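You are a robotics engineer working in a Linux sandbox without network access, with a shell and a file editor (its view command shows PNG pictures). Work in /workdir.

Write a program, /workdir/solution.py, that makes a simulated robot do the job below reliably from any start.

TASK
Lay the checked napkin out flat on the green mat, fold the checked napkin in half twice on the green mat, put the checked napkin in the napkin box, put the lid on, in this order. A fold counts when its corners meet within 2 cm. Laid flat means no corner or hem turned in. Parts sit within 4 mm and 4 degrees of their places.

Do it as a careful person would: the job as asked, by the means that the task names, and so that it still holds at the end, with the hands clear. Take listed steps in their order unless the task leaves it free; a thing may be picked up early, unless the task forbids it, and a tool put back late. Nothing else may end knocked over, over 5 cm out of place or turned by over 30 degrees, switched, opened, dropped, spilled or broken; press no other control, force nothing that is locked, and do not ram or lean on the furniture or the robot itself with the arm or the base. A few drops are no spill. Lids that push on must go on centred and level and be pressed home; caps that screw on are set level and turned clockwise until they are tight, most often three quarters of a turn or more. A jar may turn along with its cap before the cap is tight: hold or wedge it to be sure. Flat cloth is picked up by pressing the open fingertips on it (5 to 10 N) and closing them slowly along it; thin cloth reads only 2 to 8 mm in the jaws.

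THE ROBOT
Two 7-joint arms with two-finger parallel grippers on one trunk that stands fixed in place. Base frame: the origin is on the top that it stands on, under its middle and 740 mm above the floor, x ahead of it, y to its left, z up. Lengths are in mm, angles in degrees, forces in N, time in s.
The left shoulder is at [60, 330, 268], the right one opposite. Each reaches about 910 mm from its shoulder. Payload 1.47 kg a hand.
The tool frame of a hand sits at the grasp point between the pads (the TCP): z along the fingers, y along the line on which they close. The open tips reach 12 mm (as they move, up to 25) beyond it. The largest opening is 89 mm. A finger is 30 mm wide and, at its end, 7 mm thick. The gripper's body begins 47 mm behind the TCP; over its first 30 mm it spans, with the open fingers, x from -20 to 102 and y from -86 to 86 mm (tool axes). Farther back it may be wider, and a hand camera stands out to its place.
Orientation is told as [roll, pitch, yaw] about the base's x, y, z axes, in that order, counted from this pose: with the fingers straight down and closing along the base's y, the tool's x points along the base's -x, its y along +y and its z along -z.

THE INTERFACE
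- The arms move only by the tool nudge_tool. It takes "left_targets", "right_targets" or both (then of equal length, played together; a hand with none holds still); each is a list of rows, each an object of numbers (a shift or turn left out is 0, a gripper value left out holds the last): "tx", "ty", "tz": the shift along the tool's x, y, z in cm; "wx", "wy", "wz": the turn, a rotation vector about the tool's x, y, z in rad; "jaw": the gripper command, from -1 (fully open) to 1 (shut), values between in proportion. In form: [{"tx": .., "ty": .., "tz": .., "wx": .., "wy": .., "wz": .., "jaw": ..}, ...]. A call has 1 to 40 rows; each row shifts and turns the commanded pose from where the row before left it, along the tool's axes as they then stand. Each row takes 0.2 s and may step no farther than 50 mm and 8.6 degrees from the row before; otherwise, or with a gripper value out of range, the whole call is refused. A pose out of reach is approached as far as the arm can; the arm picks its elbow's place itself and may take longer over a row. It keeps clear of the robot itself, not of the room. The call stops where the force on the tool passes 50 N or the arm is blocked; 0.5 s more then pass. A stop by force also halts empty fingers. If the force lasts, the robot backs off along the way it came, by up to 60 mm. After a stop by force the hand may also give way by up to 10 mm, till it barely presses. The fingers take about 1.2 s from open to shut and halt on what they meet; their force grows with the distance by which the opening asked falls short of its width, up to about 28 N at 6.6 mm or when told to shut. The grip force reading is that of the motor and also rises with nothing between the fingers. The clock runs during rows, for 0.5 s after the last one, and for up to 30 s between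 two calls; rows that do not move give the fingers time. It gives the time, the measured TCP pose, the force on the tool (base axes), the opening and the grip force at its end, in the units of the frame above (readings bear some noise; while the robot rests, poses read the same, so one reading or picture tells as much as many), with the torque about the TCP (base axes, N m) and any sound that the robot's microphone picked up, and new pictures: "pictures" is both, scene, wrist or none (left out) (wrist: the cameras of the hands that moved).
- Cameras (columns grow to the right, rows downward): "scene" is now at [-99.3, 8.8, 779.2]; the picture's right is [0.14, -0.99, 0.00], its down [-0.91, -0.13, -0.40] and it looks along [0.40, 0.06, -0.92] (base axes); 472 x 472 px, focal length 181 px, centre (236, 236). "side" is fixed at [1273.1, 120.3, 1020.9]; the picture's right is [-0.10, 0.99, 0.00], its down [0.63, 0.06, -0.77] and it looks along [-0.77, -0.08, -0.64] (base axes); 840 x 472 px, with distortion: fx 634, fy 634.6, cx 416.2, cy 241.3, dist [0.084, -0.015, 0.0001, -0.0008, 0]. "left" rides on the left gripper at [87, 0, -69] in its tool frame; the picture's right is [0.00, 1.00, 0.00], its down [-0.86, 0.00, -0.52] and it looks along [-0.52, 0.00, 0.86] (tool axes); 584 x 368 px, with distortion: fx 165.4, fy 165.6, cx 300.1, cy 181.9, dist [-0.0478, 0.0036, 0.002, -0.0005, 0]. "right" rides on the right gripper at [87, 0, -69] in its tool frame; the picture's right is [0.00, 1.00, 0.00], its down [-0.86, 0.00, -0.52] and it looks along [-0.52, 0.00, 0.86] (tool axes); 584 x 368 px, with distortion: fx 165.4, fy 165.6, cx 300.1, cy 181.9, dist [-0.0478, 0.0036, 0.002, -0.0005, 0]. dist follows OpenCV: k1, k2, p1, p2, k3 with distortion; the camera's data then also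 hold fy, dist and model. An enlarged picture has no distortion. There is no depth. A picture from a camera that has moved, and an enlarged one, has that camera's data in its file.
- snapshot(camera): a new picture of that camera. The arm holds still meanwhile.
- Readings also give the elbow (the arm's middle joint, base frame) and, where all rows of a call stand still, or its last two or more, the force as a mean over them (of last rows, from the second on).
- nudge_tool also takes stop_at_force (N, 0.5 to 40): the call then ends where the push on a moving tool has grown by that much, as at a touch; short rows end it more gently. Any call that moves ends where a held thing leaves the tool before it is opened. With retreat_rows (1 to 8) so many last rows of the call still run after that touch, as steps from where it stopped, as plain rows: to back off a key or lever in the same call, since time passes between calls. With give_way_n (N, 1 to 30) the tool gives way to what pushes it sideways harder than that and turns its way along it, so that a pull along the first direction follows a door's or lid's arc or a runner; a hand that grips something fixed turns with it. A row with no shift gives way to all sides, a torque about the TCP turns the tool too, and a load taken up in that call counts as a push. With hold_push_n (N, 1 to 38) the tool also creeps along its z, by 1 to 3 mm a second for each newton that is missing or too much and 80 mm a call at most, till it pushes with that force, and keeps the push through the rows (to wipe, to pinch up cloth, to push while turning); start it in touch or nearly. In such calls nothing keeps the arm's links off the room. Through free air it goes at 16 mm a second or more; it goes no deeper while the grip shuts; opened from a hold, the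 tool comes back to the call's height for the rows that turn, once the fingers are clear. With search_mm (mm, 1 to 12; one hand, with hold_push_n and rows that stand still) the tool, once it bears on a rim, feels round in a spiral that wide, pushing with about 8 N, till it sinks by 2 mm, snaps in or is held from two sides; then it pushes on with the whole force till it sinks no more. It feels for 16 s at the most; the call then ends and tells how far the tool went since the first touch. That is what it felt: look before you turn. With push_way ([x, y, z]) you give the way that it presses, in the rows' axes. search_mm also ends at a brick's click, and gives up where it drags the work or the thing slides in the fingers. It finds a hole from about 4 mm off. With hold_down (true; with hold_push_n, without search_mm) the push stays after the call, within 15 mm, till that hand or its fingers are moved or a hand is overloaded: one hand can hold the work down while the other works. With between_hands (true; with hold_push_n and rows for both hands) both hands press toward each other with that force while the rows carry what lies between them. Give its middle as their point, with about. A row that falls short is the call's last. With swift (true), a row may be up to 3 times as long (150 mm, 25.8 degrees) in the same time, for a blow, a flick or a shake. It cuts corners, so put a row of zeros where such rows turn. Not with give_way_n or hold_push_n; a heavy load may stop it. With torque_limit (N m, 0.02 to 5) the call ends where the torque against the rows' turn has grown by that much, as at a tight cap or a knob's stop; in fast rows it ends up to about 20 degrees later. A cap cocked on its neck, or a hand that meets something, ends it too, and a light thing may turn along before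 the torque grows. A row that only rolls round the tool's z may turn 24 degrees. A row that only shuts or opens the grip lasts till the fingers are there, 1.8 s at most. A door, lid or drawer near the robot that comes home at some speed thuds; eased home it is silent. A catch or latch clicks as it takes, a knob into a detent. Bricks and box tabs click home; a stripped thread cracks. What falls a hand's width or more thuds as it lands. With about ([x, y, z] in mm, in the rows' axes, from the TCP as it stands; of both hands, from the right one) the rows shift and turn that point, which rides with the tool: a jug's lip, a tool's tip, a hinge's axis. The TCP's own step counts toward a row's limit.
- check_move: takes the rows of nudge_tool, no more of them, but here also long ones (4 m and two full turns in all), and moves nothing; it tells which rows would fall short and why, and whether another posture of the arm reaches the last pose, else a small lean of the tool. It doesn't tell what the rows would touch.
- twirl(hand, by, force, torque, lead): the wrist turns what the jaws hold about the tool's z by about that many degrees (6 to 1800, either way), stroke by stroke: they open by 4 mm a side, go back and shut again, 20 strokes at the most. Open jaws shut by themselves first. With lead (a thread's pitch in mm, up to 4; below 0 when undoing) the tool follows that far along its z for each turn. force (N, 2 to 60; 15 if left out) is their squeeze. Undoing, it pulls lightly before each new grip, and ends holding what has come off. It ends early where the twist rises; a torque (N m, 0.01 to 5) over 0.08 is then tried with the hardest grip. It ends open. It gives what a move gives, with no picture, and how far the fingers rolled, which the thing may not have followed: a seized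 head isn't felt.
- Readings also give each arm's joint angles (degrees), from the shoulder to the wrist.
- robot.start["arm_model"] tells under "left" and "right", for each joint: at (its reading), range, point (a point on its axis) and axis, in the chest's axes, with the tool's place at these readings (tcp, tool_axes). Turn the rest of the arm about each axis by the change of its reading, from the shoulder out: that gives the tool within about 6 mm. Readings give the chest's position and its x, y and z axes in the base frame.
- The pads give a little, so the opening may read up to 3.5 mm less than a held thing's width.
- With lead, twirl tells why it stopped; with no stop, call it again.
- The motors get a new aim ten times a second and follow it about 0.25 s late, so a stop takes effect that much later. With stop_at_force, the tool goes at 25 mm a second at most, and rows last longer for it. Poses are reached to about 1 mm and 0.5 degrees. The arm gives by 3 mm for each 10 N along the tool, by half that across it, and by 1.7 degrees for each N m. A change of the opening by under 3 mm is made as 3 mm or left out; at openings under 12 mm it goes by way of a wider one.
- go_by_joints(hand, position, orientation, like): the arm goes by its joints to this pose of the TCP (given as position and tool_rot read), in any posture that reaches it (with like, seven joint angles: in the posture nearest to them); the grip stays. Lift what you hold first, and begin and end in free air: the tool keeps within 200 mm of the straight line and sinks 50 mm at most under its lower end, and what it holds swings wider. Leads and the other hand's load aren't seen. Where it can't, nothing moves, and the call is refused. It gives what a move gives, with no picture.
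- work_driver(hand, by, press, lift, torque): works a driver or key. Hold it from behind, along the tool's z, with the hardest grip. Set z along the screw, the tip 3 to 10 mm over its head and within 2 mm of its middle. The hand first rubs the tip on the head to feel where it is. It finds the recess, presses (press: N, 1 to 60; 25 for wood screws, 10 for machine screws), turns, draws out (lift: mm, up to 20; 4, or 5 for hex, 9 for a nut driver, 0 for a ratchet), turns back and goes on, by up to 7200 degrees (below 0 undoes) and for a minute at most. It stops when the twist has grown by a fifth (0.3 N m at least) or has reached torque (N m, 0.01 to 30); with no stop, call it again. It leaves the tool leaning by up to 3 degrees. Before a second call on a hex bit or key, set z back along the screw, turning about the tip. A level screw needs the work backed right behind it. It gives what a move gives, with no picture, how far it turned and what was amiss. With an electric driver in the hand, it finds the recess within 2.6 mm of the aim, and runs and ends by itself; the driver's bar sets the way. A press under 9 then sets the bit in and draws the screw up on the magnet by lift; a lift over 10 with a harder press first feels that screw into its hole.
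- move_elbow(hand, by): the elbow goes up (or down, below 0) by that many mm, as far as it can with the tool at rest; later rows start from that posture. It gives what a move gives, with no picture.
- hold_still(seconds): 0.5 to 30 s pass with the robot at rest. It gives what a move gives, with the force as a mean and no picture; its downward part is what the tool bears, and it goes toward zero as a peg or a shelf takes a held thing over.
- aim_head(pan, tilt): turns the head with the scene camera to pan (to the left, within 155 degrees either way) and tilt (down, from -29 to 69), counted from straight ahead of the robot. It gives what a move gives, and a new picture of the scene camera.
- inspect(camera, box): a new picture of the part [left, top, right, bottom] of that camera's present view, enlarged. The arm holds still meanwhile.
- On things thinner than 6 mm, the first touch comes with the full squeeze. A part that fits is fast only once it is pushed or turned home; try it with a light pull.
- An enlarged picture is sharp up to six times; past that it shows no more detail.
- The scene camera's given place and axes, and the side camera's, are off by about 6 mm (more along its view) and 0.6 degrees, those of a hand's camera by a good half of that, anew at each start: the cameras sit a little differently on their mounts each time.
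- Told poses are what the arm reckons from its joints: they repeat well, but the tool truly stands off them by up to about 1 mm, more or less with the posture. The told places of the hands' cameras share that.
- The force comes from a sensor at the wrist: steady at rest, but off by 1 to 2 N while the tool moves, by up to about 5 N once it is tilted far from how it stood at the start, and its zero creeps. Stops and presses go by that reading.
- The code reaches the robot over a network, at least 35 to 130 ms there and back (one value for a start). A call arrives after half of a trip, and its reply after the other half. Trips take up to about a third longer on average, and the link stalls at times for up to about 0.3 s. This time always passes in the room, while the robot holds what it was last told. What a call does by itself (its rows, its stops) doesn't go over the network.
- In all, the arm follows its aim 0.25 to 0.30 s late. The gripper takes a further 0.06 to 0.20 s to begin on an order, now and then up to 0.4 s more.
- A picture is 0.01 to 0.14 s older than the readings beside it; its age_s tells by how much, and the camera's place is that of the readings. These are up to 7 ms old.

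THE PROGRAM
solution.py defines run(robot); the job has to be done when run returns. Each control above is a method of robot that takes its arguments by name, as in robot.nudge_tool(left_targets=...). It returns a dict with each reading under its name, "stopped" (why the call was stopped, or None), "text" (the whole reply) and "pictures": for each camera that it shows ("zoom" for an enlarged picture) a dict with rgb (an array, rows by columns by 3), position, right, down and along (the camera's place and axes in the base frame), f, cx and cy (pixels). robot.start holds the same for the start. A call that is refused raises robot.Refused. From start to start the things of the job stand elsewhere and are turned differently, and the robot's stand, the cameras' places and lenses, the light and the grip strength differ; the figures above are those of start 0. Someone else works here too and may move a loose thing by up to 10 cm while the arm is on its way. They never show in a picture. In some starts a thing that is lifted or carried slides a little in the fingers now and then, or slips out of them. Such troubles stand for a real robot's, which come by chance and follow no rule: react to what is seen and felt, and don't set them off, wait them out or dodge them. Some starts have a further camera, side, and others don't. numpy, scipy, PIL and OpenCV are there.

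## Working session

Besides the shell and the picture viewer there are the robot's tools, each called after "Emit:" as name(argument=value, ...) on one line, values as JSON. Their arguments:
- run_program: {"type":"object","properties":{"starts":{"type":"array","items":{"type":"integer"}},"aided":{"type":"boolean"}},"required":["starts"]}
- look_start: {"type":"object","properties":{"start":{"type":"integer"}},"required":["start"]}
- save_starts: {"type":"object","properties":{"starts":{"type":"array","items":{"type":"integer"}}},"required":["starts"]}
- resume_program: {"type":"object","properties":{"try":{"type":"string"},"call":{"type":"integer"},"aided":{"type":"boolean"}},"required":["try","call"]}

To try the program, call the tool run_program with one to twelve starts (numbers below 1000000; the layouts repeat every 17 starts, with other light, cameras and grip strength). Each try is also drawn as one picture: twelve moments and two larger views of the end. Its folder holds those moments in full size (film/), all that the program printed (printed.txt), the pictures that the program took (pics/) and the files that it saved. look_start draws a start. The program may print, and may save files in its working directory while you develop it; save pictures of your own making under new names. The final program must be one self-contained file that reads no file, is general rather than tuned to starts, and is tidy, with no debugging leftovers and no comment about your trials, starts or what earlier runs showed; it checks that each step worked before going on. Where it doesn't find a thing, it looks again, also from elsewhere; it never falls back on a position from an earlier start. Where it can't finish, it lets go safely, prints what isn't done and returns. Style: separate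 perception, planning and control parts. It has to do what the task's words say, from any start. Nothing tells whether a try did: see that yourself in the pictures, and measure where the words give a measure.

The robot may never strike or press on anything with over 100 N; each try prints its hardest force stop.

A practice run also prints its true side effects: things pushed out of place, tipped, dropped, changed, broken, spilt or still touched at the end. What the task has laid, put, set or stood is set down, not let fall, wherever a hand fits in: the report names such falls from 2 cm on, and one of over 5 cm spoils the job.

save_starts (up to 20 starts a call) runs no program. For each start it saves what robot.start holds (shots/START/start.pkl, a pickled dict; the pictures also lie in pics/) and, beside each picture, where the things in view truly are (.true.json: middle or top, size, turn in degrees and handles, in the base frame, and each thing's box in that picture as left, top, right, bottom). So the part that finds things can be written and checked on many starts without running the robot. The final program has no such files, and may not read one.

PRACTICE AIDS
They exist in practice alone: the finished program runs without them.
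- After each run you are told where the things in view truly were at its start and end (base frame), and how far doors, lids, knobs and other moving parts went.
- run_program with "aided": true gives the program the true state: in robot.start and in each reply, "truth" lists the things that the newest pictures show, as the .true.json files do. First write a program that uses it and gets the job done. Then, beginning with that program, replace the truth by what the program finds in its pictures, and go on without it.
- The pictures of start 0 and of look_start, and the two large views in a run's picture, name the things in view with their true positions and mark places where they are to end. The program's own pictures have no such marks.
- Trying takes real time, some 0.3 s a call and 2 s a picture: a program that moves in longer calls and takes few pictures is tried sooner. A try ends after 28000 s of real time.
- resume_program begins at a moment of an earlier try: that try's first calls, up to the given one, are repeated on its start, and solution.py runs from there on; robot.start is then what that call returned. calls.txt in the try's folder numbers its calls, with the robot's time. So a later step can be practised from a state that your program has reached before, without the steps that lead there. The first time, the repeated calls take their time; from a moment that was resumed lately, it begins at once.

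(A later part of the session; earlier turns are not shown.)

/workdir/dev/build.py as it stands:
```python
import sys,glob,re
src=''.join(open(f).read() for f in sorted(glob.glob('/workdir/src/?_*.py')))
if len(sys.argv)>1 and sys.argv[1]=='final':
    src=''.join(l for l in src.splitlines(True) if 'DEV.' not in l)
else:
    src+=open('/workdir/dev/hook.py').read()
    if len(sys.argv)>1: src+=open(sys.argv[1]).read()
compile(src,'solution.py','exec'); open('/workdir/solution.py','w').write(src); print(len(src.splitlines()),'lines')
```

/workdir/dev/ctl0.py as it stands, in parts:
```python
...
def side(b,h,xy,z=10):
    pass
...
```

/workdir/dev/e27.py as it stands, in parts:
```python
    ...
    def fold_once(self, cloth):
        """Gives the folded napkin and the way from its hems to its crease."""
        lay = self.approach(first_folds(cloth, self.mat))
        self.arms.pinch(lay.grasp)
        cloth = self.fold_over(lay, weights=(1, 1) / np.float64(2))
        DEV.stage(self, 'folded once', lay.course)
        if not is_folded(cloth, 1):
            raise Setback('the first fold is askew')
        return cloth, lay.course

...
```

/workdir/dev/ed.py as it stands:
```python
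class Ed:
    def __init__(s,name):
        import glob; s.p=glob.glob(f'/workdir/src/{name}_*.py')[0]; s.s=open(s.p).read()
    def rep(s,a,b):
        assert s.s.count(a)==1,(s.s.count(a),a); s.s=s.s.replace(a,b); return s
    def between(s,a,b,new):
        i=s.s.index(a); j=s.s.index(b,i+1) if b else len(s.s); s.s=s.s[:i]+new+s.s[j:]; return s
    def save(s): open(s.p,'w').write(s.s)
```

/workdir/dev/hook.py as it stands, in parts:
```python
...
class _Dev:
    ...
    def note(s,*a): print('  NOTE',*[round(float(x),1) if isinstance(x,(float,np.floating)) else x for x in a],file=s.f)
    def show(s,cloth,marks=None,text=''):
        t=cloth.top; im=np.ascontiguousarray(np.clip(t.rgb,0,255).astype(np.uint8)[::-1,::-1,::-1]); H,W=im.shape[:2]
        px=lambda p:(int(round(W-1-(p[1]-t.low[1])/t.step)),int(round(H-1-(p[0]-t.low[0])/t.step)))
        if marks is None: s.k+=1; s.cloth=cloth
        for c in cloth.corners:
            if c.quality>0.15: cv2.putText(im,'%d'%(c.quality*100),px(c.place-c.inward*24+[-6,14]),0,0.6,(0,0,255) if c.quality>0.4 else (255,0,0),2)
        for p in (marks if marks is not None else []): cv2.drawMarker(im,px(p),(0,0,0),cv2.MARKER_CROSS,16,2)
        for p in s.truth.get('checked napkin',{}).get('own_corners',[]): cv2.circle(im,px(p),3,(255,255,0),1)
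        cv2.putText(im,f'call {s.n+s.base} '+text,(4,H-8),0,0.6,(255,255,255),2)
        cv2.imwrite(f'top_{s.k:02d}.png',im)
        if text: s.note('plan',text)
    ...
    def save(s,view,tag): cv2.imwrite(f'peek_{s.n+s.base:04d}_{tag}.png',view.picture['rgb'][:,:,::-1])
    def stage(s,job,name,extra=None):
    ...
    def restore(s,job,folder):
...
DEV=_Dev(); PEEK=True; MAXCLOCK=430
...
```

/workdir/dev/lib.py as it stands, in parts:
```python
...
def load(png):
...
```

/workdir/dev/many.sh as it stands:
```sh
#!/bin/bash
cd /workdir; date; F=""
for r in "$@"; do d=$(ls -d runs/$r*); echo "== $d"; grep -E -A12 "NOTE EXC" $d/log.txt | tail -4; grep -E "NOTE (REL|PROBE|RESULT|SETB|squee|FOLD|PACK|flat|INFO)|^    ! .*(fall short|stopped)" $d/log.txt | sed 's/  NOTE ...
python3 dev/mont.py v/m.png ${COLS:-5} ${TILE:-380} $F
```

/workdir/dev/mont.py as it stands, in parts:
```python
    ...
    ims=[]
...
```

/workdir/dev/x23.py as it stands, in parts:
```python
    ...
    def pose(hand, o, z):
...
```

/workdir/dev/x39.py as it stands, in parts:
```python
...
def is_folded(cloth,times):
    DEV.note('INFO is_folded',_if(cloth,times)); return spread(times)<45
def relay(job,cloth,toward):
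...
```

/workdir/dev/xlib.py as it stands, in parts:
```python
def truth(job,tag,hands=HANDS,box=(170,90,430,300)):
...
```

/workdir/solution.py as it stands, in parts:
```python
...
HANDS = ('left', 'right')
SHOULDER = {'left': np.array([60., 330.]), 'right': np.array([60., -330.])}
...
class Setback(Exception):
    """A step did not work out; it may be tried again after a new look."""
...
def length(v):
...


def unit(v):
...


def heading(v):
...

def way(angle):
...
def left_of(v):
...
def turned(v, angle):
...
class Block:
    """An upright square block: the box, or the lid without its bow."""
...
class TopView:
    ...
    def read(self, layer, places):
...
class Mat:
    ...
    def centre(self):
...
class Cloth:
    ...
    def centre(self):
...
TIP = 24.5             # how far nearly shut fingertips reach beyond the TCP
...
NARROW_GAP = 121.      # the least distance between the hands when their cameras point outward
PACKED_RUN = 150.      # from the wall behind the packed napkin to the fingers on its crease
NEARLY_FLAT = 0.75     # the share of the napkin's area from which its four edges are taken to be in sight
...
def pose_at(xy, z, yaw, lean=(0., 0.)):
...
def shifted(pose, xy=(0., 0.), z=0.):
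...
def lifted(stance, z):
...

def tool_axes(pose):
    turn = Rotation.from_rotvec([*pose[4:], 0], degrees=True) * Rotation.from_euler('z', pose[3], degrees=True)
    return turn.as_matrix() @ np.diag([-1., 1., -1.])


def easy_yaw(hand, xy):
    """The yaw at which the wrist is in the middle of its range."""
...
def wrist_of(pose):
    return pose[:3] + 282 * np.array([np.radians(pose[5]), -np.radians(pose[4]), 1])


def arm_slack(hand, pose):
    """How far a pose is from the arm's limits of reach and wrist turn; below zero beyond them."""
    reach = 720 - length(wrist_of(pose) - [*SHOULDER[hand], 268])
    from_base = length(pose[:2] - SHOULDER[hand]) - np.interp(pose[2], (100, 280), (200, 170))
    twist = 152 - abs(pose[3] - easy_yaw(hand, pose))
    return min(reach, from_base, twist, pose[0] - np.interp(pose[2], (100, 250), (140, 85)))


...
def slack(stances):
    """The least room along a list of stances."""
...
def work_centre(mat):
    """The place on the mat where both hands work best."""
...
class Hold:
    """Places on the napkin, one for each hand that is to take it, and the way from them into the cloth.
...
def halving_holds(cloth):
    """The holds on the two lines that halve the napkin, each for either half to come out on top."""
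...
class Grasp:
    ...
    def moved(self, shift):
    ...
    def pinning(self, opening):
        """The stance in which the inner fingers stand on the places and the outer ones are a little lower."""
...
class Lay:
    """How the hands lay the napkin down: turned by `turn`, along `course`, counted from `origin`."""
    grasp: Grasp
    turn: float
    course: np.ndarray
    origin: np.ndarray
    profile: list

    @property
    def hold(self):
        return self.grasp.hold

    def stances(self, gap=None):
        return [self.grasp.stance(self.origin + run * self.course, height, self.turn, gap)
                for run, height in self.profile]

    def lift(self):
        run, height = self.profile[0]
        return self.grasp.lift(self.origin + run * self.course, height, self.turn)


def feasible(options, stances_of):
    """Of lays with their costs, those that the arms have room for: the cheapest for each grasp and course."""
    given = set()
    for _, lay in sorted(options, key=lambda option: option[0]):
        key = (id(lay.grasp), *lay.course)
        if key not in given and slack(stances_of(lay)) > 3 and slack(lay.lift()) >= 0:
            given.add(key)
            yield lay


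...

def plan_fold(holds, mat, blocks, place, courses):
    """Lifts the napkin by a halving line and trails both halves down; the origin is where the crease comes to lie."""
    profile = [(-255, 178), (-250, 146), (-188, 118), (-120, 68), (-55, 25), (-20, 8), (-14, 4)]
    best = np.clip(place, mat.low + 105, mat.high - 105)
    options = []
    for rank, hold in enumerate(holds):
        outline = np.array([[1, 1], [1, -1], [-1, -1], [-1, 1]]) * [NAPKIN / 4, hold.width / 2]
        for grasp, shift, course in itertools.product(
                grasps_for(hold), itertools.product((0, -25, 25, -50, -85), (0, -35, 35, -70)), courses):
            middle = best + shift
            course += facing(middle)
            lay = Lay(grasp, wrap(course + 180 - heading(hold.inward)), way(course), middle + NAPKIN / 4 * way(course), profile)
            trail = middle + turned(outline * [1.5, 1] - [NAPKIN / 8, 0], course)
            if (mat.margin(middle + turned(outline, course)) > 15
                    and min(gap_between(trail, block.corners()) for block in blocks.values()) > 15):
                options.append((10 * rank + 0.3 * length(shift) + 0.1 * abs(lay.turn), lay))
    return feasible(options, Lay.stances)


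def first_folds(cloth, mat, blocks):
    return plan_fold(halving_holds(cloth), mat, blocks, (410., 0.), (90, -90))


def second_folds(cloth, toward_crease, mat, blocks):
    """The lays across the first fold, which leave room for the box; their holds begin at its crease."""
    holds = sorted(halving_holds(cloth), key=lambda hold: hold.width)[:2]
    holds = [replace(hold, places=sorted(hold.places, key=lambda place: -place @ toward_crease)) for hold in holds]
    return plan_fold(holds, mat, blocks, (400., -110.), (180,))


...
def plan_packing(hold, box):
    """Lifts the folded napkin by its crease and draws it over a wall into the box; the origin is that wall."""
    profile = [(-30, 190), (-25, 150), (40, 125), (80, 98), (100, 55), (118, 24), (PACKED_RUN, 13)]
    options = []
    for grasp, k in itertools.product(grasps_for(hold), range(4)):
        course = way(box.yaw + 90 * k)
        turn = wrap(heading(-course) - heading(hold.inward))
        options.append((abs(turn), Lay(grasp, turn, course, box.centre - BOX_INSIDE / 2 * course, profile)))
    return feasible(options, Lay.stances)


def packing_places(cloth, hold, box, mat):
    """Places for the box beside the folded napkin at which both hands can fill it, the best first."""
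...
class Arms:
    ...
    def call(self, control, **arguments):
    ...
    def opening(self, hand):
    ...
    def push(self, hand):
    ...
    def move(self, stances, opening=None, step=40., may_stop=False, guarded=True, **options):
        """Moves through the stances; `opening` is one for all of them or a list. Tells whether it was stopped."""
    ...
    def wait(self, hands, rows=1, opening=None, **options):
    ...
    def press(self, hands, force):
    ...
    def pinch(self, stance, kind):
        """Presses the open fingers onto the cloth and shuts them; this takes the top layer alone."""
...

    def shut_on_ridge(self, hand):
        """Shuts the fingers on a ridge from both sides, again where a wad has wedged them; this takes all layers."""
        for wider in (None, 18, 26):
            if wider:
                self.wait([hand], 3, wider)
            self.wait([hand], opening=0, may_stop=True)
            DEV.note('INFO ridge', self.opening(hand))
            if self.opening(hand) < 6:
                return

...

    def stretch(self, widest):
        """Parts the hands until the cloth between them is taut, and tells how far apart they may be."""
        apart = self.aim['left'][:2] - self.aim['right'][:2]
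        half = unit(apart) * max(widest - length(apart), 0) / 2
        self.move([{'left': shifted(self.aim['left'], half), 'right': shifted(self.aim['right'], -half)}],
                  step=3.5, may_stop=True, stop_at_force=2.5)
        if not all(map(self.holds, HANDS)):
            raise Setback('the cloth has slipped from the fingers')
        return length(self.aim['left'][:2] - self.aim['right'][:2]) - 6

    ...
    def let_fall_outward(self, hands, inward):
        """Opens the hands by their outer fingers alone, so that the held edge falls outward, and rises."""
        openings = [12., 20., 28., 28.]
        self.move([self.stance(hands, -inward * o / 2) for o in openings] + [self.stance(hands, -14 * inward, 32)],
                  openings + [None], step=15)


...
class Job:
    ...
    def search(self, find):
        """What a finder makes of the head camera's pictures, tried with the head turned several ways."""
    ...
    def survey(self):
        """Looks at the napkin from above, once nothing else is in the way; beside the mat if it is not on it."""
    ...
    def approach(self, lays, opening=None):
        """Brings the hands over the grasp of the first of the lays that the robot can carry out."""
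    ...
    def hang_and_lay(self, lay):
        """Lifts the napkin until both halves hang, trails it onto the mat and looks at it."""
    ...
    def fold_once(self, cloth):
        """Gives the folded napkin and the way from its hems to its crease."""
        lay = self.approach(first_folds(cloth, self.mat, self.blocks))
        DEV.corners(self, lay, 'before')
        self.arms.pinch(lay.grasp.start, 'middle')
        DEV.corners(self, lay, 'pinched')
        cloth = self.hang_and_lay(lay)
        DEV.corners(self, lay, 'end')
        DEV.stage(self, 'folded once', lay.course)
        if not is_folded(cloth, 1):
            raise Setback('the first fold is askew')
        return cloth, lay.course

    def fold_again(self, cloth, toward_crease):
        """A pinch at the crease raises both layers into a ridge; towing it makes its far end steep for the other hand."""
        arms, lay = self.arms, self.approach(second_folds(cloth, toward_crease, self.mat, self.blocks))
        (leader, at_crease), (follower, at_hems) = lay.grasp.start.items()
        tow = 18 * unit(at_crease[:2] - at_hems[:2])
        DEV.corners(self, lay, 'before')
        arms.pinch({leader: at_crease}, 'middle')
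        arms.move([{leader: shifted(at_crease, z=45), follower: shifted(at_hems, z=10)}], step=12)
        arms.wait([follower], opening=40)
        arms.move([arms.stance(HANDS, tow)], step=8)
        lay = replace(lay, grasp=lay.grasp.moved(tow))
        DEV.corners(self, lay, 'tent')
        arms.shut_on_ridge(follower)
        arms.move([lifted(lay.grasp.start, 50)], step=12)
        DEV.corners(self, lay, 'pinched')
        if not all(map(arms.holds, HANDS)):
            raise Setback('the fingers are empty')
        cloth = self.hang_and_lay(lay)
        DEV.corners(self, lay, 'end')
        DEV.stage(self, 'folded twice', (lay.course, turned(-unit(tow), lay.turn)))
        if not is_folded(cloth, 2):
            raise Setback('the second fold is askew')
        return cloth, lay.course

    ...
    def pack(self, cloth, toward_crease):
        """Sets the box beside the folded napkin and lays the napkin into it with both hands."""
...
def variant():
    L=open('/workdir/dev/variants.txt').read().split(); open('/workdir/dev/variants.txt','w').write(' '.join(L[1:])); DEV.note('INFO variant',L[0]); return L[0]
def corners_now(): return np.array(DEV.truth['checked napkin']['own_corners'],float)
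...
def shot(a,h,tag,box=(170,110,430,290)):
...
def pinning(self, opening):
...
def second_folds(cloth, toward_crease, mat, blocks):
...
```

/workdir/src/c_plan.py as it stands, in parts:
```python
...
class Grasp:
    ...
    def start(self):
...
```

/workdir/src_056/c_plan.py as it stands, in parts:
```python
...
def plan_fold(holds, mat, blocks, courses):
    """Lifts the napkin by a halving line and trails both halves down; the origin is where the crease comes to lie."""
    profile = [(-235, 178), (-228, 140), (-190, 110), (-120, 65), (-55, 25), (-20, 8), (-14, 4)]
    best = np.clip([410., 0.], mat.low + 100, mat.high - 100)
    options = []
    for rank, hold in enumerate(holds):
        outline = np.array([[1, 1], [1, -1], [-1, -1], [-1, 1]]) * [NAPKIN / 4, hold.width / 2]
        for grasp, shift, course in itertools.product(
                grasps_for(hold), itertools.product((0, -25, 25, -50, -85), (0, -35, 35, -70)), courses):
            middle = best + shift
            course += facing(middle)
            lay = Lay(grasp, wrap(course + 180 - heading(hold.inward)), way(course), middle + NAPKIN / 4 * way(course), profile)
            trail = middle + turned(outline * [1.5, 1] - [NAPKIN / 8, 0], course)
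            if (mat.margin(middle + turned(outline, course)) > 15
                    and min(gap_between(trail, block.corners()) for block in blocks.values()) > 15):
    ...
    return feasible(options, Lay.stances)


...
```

Emit:
resume_program(try="039_start8", call=159, aided=true)

```text
start 8: the program ran to its end; ended at 320 s after 33 calls; force stops 0; side effects: none; picture: runs/065_start8/film.png
truly, at the start (base frame, mm): checked napkin middle [383.0, -50.0, 22.0], its own corners [[463.0, -90.0, 1.0], [407.0, 15.0, 1.0], [423.0, -12.0, 23.0], [300.0, -149.0, 12.0]], 18% lying open; green mat top [315.0, -50.0, 0.0], turned 90.0 degrees; napkin box top [309.0, 169.0, 4.0], turned -151.0 degrees; napkin box middle [309.0, 169.0, 20.0], turned -151.0 degrees; bow lid middle [294.0, -331.0, 22.0], turned 148.0 degrees
truly, at the end (base frame, mm): checked napkin middle [388.0, 29.0, 5.0], its own corners [[425.0, 117.0, 11.0], [447.0, 114.0, 1.0], [450.0, 117.0, 2.0], [448.0, 111.0, 3.0]], 25% lying open; green mat top [315.0, -50.0, 0.0], turned 90.0 degrees; napkin box top [312.0, 380.0, 4.0], turned -180.0 degrees; napkin box middle [312.0, 380.0, 20.0], turned -180.0 degrees; bow lid middle [312.0, -384.0, 22.0], turned -179.0 degrees
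EV.wrap(robot))
         ~~~~~~~~~~~~~~~~~~~~~~~~~~~~~~~~~~~~~~~~~~~~~~~~~~~^^^^^^^^^^^^^^^^^
  File "solution.py", line 2013, in experiment
    cloth,lay=relay(job,cloth,m if k=='m' else c2); m,c2=turned(m,lay.turn),turned(c2,lay.turn)
              ~~~~~^^^^^^^^^^^^^^^^^^^^^^^^^^^^^^^
  File "solution.py", line 2002, in relay
    lay=job.approach(plan_fold([h],job.mat,job.blocks,place,(90,-90) if behind else (180,0)),BITE+10); hands=list(lay.grasp.yaws)
  File "solution.py", line 1643, in approach
    raise Setback('the napkin is out of reach')
<run_path>.Setback: the napkin is out of reach
```

```bash
cd /workdir; dev/many.sh 065; python3 dev/mont.py v/m.png 5 380 $(ls -tr runs/065*/top_* runs/065*/peek_* | grep -E "top_|hang|pinched|jam|ridge")
```

```text
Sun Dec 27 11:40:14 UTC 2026
== runs/065_start8
  File "solution.py", line 1643, in approach
    raise Setback('the napkin is out of reach')
<run_path>.Setback: the napkin is out of reach

INFO variant 039_start8,mm
before [[-156,73,1],[-155,75,1],[159,79,4],[160,80,3]]
INFO M 2.3
tent [[-118,79,2],[-119,83,1],[123,73,4],[128,76,4]]
INFO ridge 3.1
INFO openings [2.3,2.7]
pinched [[-105,85,1],[-103,89,1],[102,82,4],[108,85,4]]
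hang [[237,82,58],[251,86,47],[267,79,53],[267,81,44]]
landed [[106,94,12],[127,92,1],[126,90,5],[130,96,4]]
end [[105,96,11],[127,92,1],[128,89,3],[130,95,2]]
RESULT [4,4,6,24,25,27] top 21.0
FOLD 2 [158.1 166.2 166.6 162.8] 6.1 [4.9 3.7 2.9 8.2]
```

View /workdir/v/m.png

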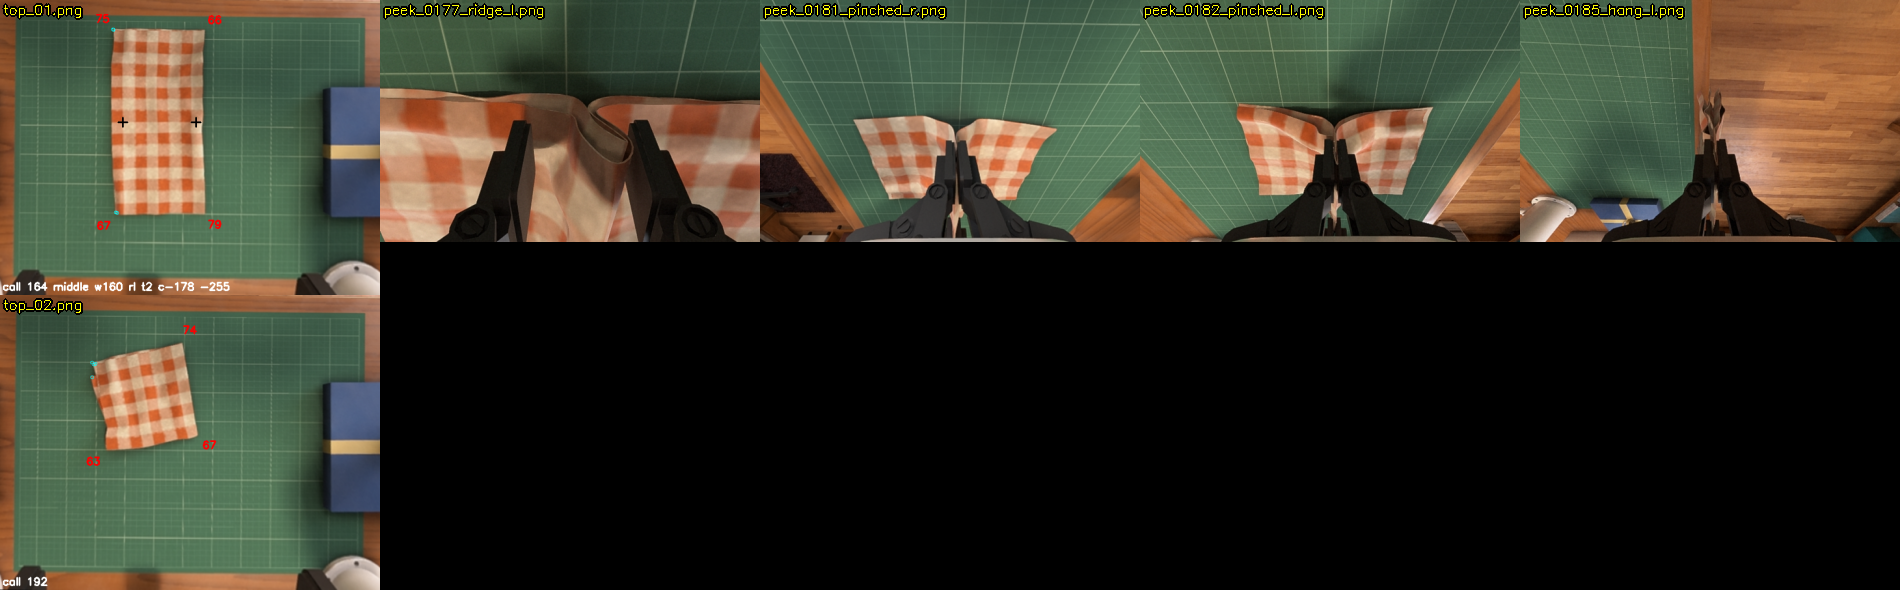

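```bash
cd /workdir; python3 - <<'E'
import pickle,glob
d=pickle.load(open(sorted(glob.glob('shots/*/start.pkl'))[0],'rb'))
for h in ('left','right'):
    m=d['arm_model'][h]
    print(h,{k:(v if k!='joints' else None) for k,v in m.items()} if isinstance(m,dict) else m)
    for j in m['joints']: print(j)
E
grep -E "nudge" runs/065_start8/log.txt | sed -n '9,22p' | cut -c1-250
```

```text
left {'at': [-50.85, -32.18, 21.24, 128.0, 11.23, 82.52, 145.88], 'range': [[-175.0, 175.0], [-116.0, 118.0], [-175.0, 175.0], [-3.0, 181.0], [-175.0, 175.0], [-95.0, 178.0], [-175.0, 175.0]], 'point': [[60.0, 330.0, 0.0], [60.0, 330.0, 0.0], [-38.5, 209.0, 248.0], [2.4, 229.1, 274.1], [300.2, 412.6, 304.9], [300.2, 412.6, 304.9], [363.1, 455.3, 208.0]], 'axis': [[0.0, 0.0, -1.0], [-0.7755, 0.6313, 0.0], [0.3362, 0.413, -0.8464], [-0.5292, 0.8262, 0.193], [-0.8209, -0.5561, 0.13], [-0.5609, 0.8279, -0.0001], [-0.0002, -0.0001, 1.0]], 'slides': [False, False, False, False, False, False, False], 'tcp': [363.1, 455.3, 58.2], 'tool_axes': [[-1.0, -0.0001, -0.0002], [-0.0001, 1.0, 0.0001], [0.0002, 0.0001, -1.0]]}
[171 60s c292.0] nudge 3  r:[356.6 -61.9  42.7] [ 0.2  0.2 89.8] F[0.4, -0.4, 0.0] M[0.04, 0.06, 0.0] o34.0 g0 j[140, 13, 123]
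[172 65s c293.4] nudge 1  r:[356.5 -62.   42.5] [ 0.2  0.2 89.8] F[0.5, -0.4, 0.1] M[0.05, 0.08, 0.01] o2.3 g27 j[140, 13, 123]
[173 67s c294.2] nudge 1  r:[356.6 -61.9  42.5] [ 0.2  0.2 89.8] F[0.4, -0.4, 0.0] M[0.04, 0.07, 0.01] o2.3 g28 j[140, 13, 123]
[174 74s c296.2] nudge 1  l:[355.5  63.6 109.9] [  0.1   0.  -90.1] F[0.4, -0.4, -0.7] M[0.05, 0.07, -0.01] o40.3 g0 j[52, 6, 128]
[175 81s c297.7] nudge 4  l:[355.3  63.3  40. ] [  0.1   0.  -90.1] F[0.2, -0.4, -0.5] M[0.05, 0.04, -0.02] o40.3 g0 j[47, -18, 145] r:[355.9 -62.1  62.1] [ 0.2  0.1 90.3] F[0.6, -0.3, -0.2] M[0.03, 0.1, 0.0] o2.3 g28 j[138, 8, 126]
[176 87s c299.2] nudge 4  l:[356.1  32.7  40.6] [  0.2   0.  -90.2] F[0.4, -0.4, -0.5] M[0.05, 0.08, -0.01] o40.3 g0 j[45, -21, 151] r:[356.  -91.7  62.3] [ 0.2  0.1 90.3] F[0.8, -0.1, -0.1] M[0.01, 0.12, 0.01] o2.3 g28 j[134, 3, 126]
[179 97s c300.9] nudge 1  l:[356.2  33.   40.8] [  0.2   0.  -90.1] F[0.6, -0.5, 0.0] M[0.06, 0.06, -0.02] o3.1 g28 j[45, -21, 151]
[180 104s c302.1] nudge 3  l:[356.2  33.8  74.1] [ -0.3  -0.1 -90.1] F[0.5, -1.4, -0.8] M[0.06, 0.08, -0.02] o2.7 g28 j[50, -11, 143] r:[357.1 -91.   74.3] [ 0.2  0.  90.3] F[0.3, 0.7, 0.3] M[0.04, 0.06, 0.0] o2.3 g28 j[133, -1, 129]
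[183 130s c305.8] nudge 14  l:[575.7  88.7 201.4] [ -0.3   0.2 -87.8] F[0.4, -2.0, -1.4] M[0.01, 0.06, -0.03] o2.7 g27 j[42, -18, 129] r:[579.9 -37.  203.6] [ 0.   0.1 92.2] F[0.4, 1.3, 0.3] M[0.09, 0.09, -0.01] o2.3 g28 j[140, 21, 105]
[184 137s c307.0] nudge 3  l:[575.6  88.9 201.4] [ -0.3   0.1 -87.8] F[0.2, -2.3, -1.0] M[0.02, 0.03, -0.03] o2.7 g28 j[42, -18, 129] r:[579.6 -37.  203.8] [ 0.   0.1 92.2] F[0.4, 1.6, 0.2] M[0.09, 0.08, 0.0] o2.3 g28 j[140, 21, 105]
[186 184s c312.7] nudge 25  l:[338.2  78.8  32.2] [  0.6  -0.5 -87.7] F[2.2, 0.8, 9.1] M[0.06, -0.04, 0.0] o3.1 g28 j[47, -14, 145] r:[344.2 -41.4  34.1] [-0.9 -0.8 91.9] F[3.8, -1.3, 13.9] M[0.06, -0.13, 0.0] o3.1 g28 j[140, 18, 121]
[188 202s c314.8] nudge 7  l:[320.8  79.1  60.4] [  0.3  -0.2 -87.9] F[0.0, -0.5, -0.5] M[0.07, 0.01, -0.02] o27.5 g0 j[52, 4, 133] r:[326.3 -44.7  59.7] [ 0.1 -0.4 91.9] F[0.4, -0.3, 0.1] M[0.04, 0.06, 0.01] o28.3 g0 j[134, 7, 130]
[189 205s c316.0] nudge 3  l:[318.4 149.3 110.2] [ -0.1  -0.3 -88. ] F[0.2, -0.3, -0.3] M[0.06, 0.04, -0.02] o27.5 g0 j[42, 24, 108] r:[ 329.4 -114.8  110.6] [-0.1 -0.2 91.9] F[0.7, 0.1, 0.3] M[-0.02, 0.09, 0.01] o28.3 g0 j[135, -19, 141]
[190 210s c319.5] nudge 13  l:[300.  480.4 260.7] [ -0.3   0.  180. ] F[0.3, -0.5, -0.6] M[0.06, 0.05, -0.02] o88.4 g0 j[-16, -11, -21] r:[288.9   1.4 369.4] [  0.1  11.9 180. ] F[1.0, -0.1, -0.1] M[0.0, 0.14, 0.0] o88.8 g0 j[145, -26, 76]Traceback (most recent call last):
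  File "<stdin>", line 6, in <module>
KeyError: 'joints'
```

```bash
cd /workdir; for r in 043 046 047 048 051 052 053 054 056 059 063 065; do d=$(ls -d runs/$r*); echo "$r $(grep -B4 -m1 'REL landed' $d/log.txt | grep nudge | tail -1 | grep -oE "[lr]:\[[^]]*\]|F\[[^]]*\]" | tr '\n' ' ') $(grep -m1 'REL hang' $d/log.txt | cut -c17- | sed 's/, /,/g') $(grep -m1 'REL landed' $d/log.txt | cut -c19- | sed 's/, /,/g')"; done;  python3 dev/mont.py v/m.png 2 900 runs/065*/peek_*landed* runs/052*/peek_*landed*
```

```text
043 l:[347.9  62.   29.5] F[0.9, -0.6, 1.8] r:[349.7 -62.9  31.9] F[1.6, -1.1, 9.3]  [[221,83,51],[239,73,25],[254,90,56],[250,78,27]] [[143,78,5],[163,50,1],[140,87,5],[170,75,5]]
046 l:[349.4  61.3  31.9] F[2.2, 0.0, 7.3] r:[351.  -61.4  33.6] F[3.0, -1.9, 13.5]  [[228,64,32],[239,80,38],[279,73,63],[277,73,43]] [[141,85,2],[143,85,3],[122,97,4],[140,100,7]]
047 l:[349.6  59.9  33.8] F[3.0, -1.4, 9.3] r:[347.8 -63.2  28.8] F[0.8, 0.0, 1.1]  [[213,81,48],[217,83,42],[239,63,40],[237,58,29]] [[134,85,7],[142,82,4],[144,81,6],[152,79,7]]
048 l:[347.8  60.7  29.6] F[0.8, -1.0, 2.2] r:[347.7 -63.   29.9] F[1.7, -0.2, 2.8]  [[228,77,42],[229,78,34],[271,63,48],[258,49,10]] [[141,73,10],[154,72,3],[154,66,5],[184,53,5]]
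051 l:[351.4  60.4  33.7] F[3.5, 0.1, 11.9] r:[349.  -62.   30.7] F[2.4, -0.3, 6.4]  [[218,82,50],[230,83,40],[248,80,48],[249,80,37]] [[131,86,10],[146,79,1],[144,79,6],[150,82,6]]
052 l:[350.6  62.6  32.3] F[2.6, -0.8, 8.0] r:[348.  -64.   31.5] F[2.3, 0.1, 6.4]  [[220,77,53],[233,78,44],[246,73,49],[246,71,39]] [[114,94,9],[135,83,1],[138,79,3],[143,82,2]]
053 l:[348.7  61.9  31.4] F[1.0, 0.9, 7.2] r:[350.8 -59.6  35.1] F[3.4, -0.1, 13.9]  [[224,74,54],[234,76,46],[244,57,32],[246,53,18]] [[108,77,11],[132,64,1],[156,60,4],[162,61,3]]
054 l:[349.8  60.9  31.8] F[1.3, 0.8, 8.0] r:[347.6 -64.2  29.3] F[1.3, -0.2, 2.3]  [[223,79,49],[229,79,35],[246,78,50],[245,72,34]] [[130,88,8],[141,80,2],[140,83,5],[154,80,8]]
056 l:[350.2  61.9  32.4] F[2.6, -0.2, 9.1] r:[347.1 -62.5  28.7] F[0.8, 0.2, 1.0]  [[219,72,49],[226,74,39],[246,72,50],[245,70,38]] [[131,84,6],[143,75,2],[140,84,9],[146,84,10]]
059 l:[350.  -45.4  30.4] F[5.3, 13.3, 0.5] r:[ 328.8 -149.6   31.1] F[-0.3, -17.7, 20.1]  [[229,92,52],[240,92,39],[249,89,51],[251,93,39]] [[129,105,6],[145,101,3],[130,103,7],[146,107,7]]
063 l:[347.9 -52.8  32.8] F[1.5, -0.7, 2.1] r:[ 330.4 -141.7   32.5] F[1.4, -1.1, 4.6]  [[228,72,51],[228,75,41],[239,68,49],[240,74,37]] [[116,101,4],[137,82,1],[132,93,4],[136,103,5]]
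065 l:[338.2  78.8  32.2] F[2.2, 0.8, 9.1] r:[344.2 -41.4  34.1] F[3.8, -1.3, 13.9]  [[237,82,58],[251,86,47],[267,79,53],[267,81,44]] [[106,94,12],[127,92,1],[126,90,5],[130,96,4]]
```

View /workdir/v/m.png

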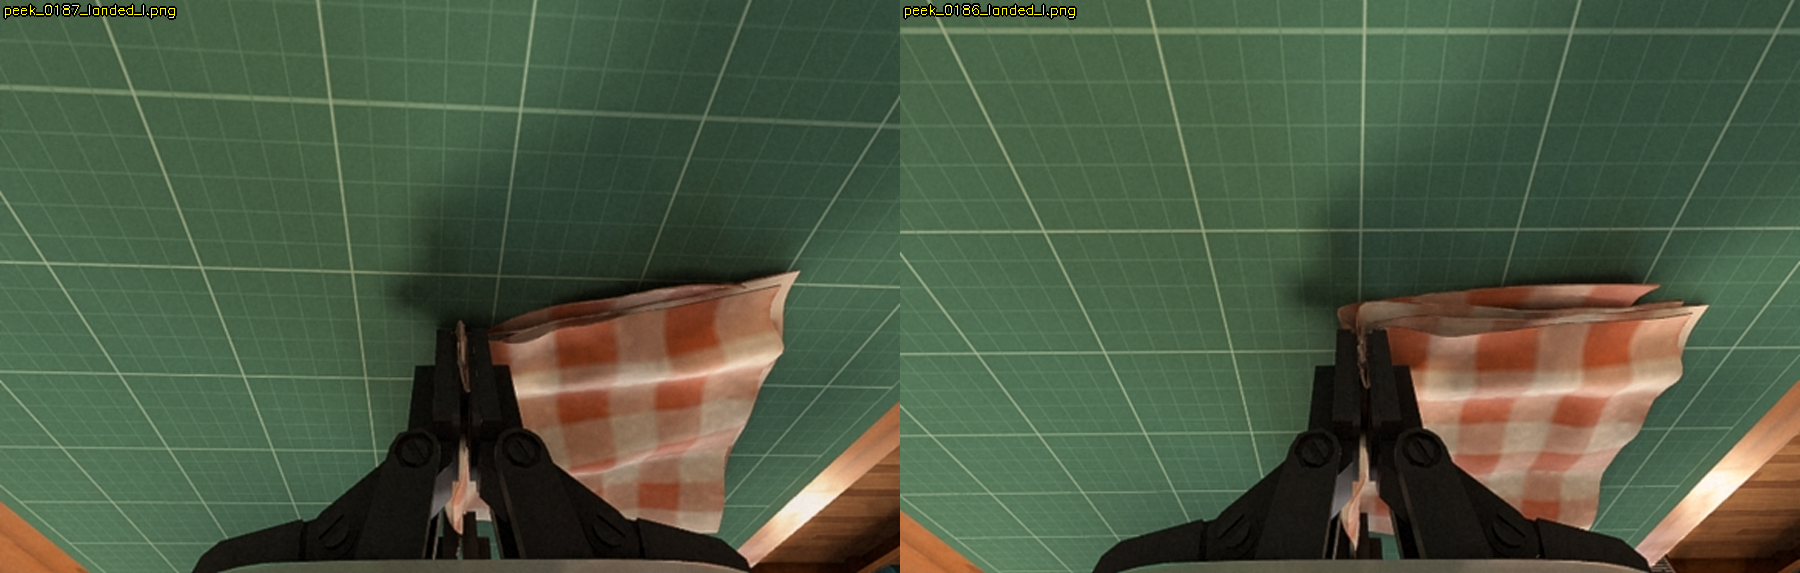

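```bash
cd /workdir/dev; PYTHONPATH=. python3 - <<'E'
from ed import Ed
c=Ed('c')
c.rep('''def tool_axes(pose):''','''def pitched(pose, toward, angle):
    """An upright pose tilted about its fingertips, with the wrist going toward one side."""
    cos, sin = way(angle)
    return pose_at(pose[:2] + TIP * sin * toward, pose[2] + TIP * (cos - 1), pose[3], angle * left_of(toward))


def tool_axes(pose):''')
c.rep('''    return pose[:3] + 282 * np.array([np.radians(pose[5]), -np.radians(pose[4]), 1])''','''    cos, sin = way(length(pose[4:]))
    return pose[:3] + 282 * np.array([*-sin * left_of(unit(pose[4:])), cos])''')
c.rep('''    reach = 720 - length(wrist_of(pose) - [*SHOULDER[hand], 268])''','''    wrist = wrist_of(pose)
    reach = 720 - length(wrist - [*SHOULDER[hand], 268])''')
c.rep("twist = 152 - abs(pose[3] - easy_yaw(hand, pose))","twist = 152 - abs(pose[3] - easy_yaw(hand, wrist))")
c.rep('''    """How the hands lay the napkin down: turned by `turn`, along `course`, counted from `origin`."""''','''    """How the hands lay the napkin down: turned by `turn`, along `course`, counted from `origin`.

    Each stop of the profile has a run, a height and perhaps an angle by which the wrists go ahead.
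    """''')
c.between('''    def stances(self, gap=None):''','''def feasible''','''    def stop(self, gap, run, height, pitch=0.):
        stance = self.grasp.stance(self.origin + run * self.course, height, self.turn, gap)
        return {hand: pitched(pose, self.course, pitch) for hand, pose in stance.items()}

    def stances(self, gap=None):
        return [self.stop(gap, *stop) for stop in self.profile]

    def lift(self):
        run, height = self.profile[0][:2]
        return self.grasp.lift(self.origin + run * self.course, height, self.turn)


''')
c.rep('''def plan_fold(holds, mat, blocks, place, courses):''','''def plan_fold(holds, mat, blocks, place, courses, profile):''')
c.rep('''    profile = [(-255, 178), (-250, 146), (-188, 118), (-120, 68), (-55, 25), (-20, 8), (-14, 4)]
''','')
c.rep('''    return plan_fold(halving_holds(cloth), mat, blocks, (410., 0.), (90, -90))''','''    profile = [(-235, 178), (-228, 140), (-190, 110), (-120, 65), (-55, 25), (-20, 8), (-14, 4)]
    return plan_fold(halving_holds(cloth), mat, blocks, (410., 0.), (90, -90), profile)''')
c.rep('''    return plan_fold(holds, mat, blocks, (400., -110.), (180,))''','''    profile = [(-225, 170), (-220, 138, 8), (-170, 110, 18), (-110, 68, 30), (-60, 34, 35), (-36, 19, 35)]
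    return plan_fold(holds, mat, blocks, (410., -110.), (0,), profile)''')
c.rep("profile = [(-30, 190), (-25, 150), (40, 125), (80, 98), (100, 55), (118, 24), (PACKED_RUN, 13)]",
      "profile = [(-30, 190), (-25, 150, 5), (40, 125, 15), (80, 98, 15), (100, 58, 15), (120, 32, 15), (PACKED_RUN, 22, 15)]")
c.rep("PACKED_RUN = 150. ","PACKED_RUN = 142. ")
c.save()
d=Ed('d')
d.between('''    def shut_on_ridge(self, hand):''','''    def stretch''','''    def wedged(self, hand):
        """Whether a wad keeps the fingers from closing on the other layers."""
        return self.opening(hand) > 5.5

    def regrip(self, hand, pose, opening):
        """Opens the fingers, takes them to another place on a ridge and shuts them there."""
        self.wait([hand], 3, opening)
        self.move([{hand: pose}], step=10)
        self.wait([hand], opening=0, may_stop=True)
        self.wait([hand], 2)
        DEV.note('INFO regrip', hand, self.opening(hand))

    def scoop(self, grasp):
        """Pins the cloth with the inner fingers while the outer ones push its edge up; this takes all layers.

        Where the edge wedges the fingers, the inner one draws the top layer back a little and they shut again.
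        """
        def close(hands, steps):
            stances = [grasp.moved(drawn * grasp.hold.inward).pinning(max(opening, 4)) for opening, drawn in steps]
            self.move([{hand: shifted(stance[hand], z=sink[hand]) for hand in hands} for stance in stances],
                      [float(opening) for opening, _ in steps])
            DEV.note('INFO scoop', [(hand, self.opening(hand), self.push(hand)) for hand in hands])
            return [hand for hand in hands if self.wedged(hand)]

        widest = grasp.hold.depth + 10
        start = grasp.pinning(widest)
        self.move([lifted(start, 40), lifted(start, 6)], widest, step=25)
        self.press(start, 5)
        sink = {hand: self.aim[hand][2] - pose[2] for hand, pose in start.items()}
        hands = close(start, [(opening, 0) for opening in [*np.repeat(np.arange(widest, 11, -5), 2), *[0] * 8]])
        for before, drawn in ((0, 7), (7, 13), (13, 4)):
            if hands:
                hands = close(hands, [(20, before)] * 3 + [(20, drawn)] * 2 + [(14, drawn)] * 2 + [(0, drawn)] * 7)
        self.move([self.stance(start, z=16)], may_stop=True)
        if not all(map(self.holds, start)):
            raise Setback('the fingers are empty')

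''')
d.rep("[self.stance(hands, -14 * inward, 32)]","[self.stance(hands, -36 * inward, 34)]")
d.save()
e=Ed('e')
e.between('''    def fold_again(self''','''        cloth = self.hang_and_lay(lay)
        DEV.corners(self, lay, 'end')
        DEV.stage(self, 'folded twice\'''','''    def raise_ridge(self, grasp):
        """Takes both layers of the folded napkin as a ridge, and gives the grasp as it then stands.

        A pinch takes only the top layer, but at the crease the other one is tied to it. Towing the
        napkin from there makes both stand up at the far end too, between the other hand's fingers.
        """
        arms, (leader, at_crease), (follower, at_hems) = self.arms, *grasp.start.items()
        tow = 30 * unit(at_crease[:2] - at_hems[:2])
        arms.pinch({leader: at_crease}, 'middle')
        for height in (18, 14, 10):
            arms.move([{leader: shifted(at_crease, z=45)}], step=15)
            arms.regrip(leader, shifted(at_crease, z=height), 34)
            if arms.opening(leader) > 2.05 and not arms.wedged(leader):
                break
        arms.wait([follower], opening=40)
        arms.move([{leader: shifted(at_crease, z=38), follower: shifted(at_hems, z=20)}], step=20)
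        arms.move([arms.stance(HANDS, tow)], step=8)
        DEV.shot(arms, follower, 'ridge')
        for aside, height in ((0, 20), (7, 14), (-7, 14), (0, 8)):
            arms.regrip(follower, shifted(at_hems, tow + aside * grasp.hold.inward, height), 40)
            if arms.opening(follower) > 2.5 and not arms.wedged(follower):
                arms.regrip(leader, shifted(at_crease, tow, height), 26)
                return grasp.moved(tow)
        raise Setback('the fingers do not hold both layers')

    def fold_again(self, cloth, toward_crease):
        lay = self.approach(second_folds(cloth, toward_crease, self.mat, self.blocks))
        DEV.corners(self, lay, 'before')
        lay = replace(lay, grasp=self.raise_ridge(lay.grasp))
        DEV.corners(self, lay, 'pinched')
''')
e.rep("DEV.stage(self, 'folded twice', (lay.course, turned(-unit(tow), lay.turn)))","DEV.stage(self, 'folded twice', lay.course)")
e.save()
s=open('hook.py').read()
s=s.replace("    def corners(s,job","""    def shot(s,arms,h,tag,box=(200,130,400,270)):
        if PEEK: d=arms.call('inspect',camera=h,box=list(box)); cv2.imwrite(f'peek_{s.n+s.base:04d}_{tag}_{h[0]}.png',d['pictures']['zoom']['rgb'][:,:,::-1])
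    def corners(s,job""")
open('hook.py','w').write(s)
open('x45.py','w').write('''
def variant():
    L=open('/workdir/dev/variants.txt').read().split(); open('/workdir/dev/variants.txt','w').write(' '.join(L[1:])); DEV.note('INFO variant',L[0]); return L[0]
_if=is_folded
def is_folded(c,n): DEV.note('INFO is_folded',_if(c,n)); return True
def experiment(robot):
    V=variant().split(','); job=Job(robot); DEV.restore(job,V[0]); job.clutter=[]
    cloth,toward=job.fold_again(job.survey(),job.extra)
    C=np.array(DEV.truth['checked napkin']['own_corners'],float)
    if 'pack' in V and np.linalg.norm(C[:,None]-C,axis=-1).max()<40: job.pack(cloth,toward)
''')
E
cd ..; python3 dev/build.py dev/x45.py; cat > /tmp/t.py <<'E'
import importlib.util,numpy as np,pickle,glob,os
os.chdir('/tmp'); sp=importlib.util.spec_from_file_location('s','/workdir/solution.py'); S=importlib.util.module_from_spec(sp); import sys; sys.modules['s']=S; sp.loader.exec_module(S)
d=pickle.load(open(sorted(glob.glob('/workdir/runs/063_start8/state_*'))[0],'rb'))[1]
blocks={k:S.Block(**v) for k,v in d['blocks'].items()}
import inspect,re
prof=eval(re.search(r'profile = (.*)',inspect.getsource(S.second_folds)).group(1))
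class C: pass
for mc in ((315,-50),(265,-200),(265,50),(465,-200),(465,50)):
  mat=S.Mat(np.array(mc)-[225.,300],np.array(mc)+[225.,300]); wc=S.work_centre(mat)
  blocks={'box':S.Block(np.array([mc[0]+100.,wc[1]+385]),0,202,40),'lid':S.Block(np.array([mc[0]+100.,wc[1]-385]),0,212,24)}
  u=S.way(90); m=np.clip([410.,0],mat.low+105,mat.high-105); hs=[S.Hold('middle',[m-61*u,m+61*u],s*S.left_of(u),0,158) for s in (1,-1)]
  L=list(S.plan_fold(hs,mat,blocks,(410,-110),(0,),prof))
  print(mc,[(round(l.turn),l.origin.round(),round(S.heading(l.course)),round(S.slack(l.stances()))) for l in L[:3]])
  if L:
    l=L[0]; cen=l.origin-77*l.course; h=S.Hold('hem',[l.origin-32*l.course+s*60.6*S.left_of(l.course) for s in (1,-1)],-l.course,32,158)
    c=C(); c.centre=cen; S.outer_square=lambda c:S.Block(cen,S.heading(l.course),158,0).corners()
    P=S.packing_places(c,h,blocks['box'],mat); print('   ',len(P),[(p.centre.round(),round(p.yaw),round(S.slack(next(S.plan_packing(h,p)).stances()))) for p in P[:2]])
E
python3 /tmp/t.py 2>&1 | sed 's/np.float64//g' | cut -c1-330;  echo "039_start8,pack" > dev/variants.txt
```

```text
1975 lines
(315, -50) [(-11, array([ 485., -125.]), -11, 6), (-8, array([486., -85.]), -8, 7), (-8, array([511., -85.]), -8, 10)]
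    10 [(array([420., 150.]), 15, 11), (array([395., 135.]), 14, 7)]
(265, -200) []
(265, 50) []
(465, -200) [(-11, array([ 485., -125.]), -11, 6), (-8, array([486., -85.]), -8, 7), (-8, array([511., -85.]), -8, 10)]
    15 [(array([470., 135.]), 13, 16), (array([445., 135.]), 14, 14)]
(465, 50) [(-11, array([ 485., -125.]), -11, 6), (-8, array([486., -85.]), -8, 7), (-8, array([511., -85.]), -8, 10)]
    15 [(array([470., 135.]), 13, 16), (array([445., 135.]), 14, 14)]
```

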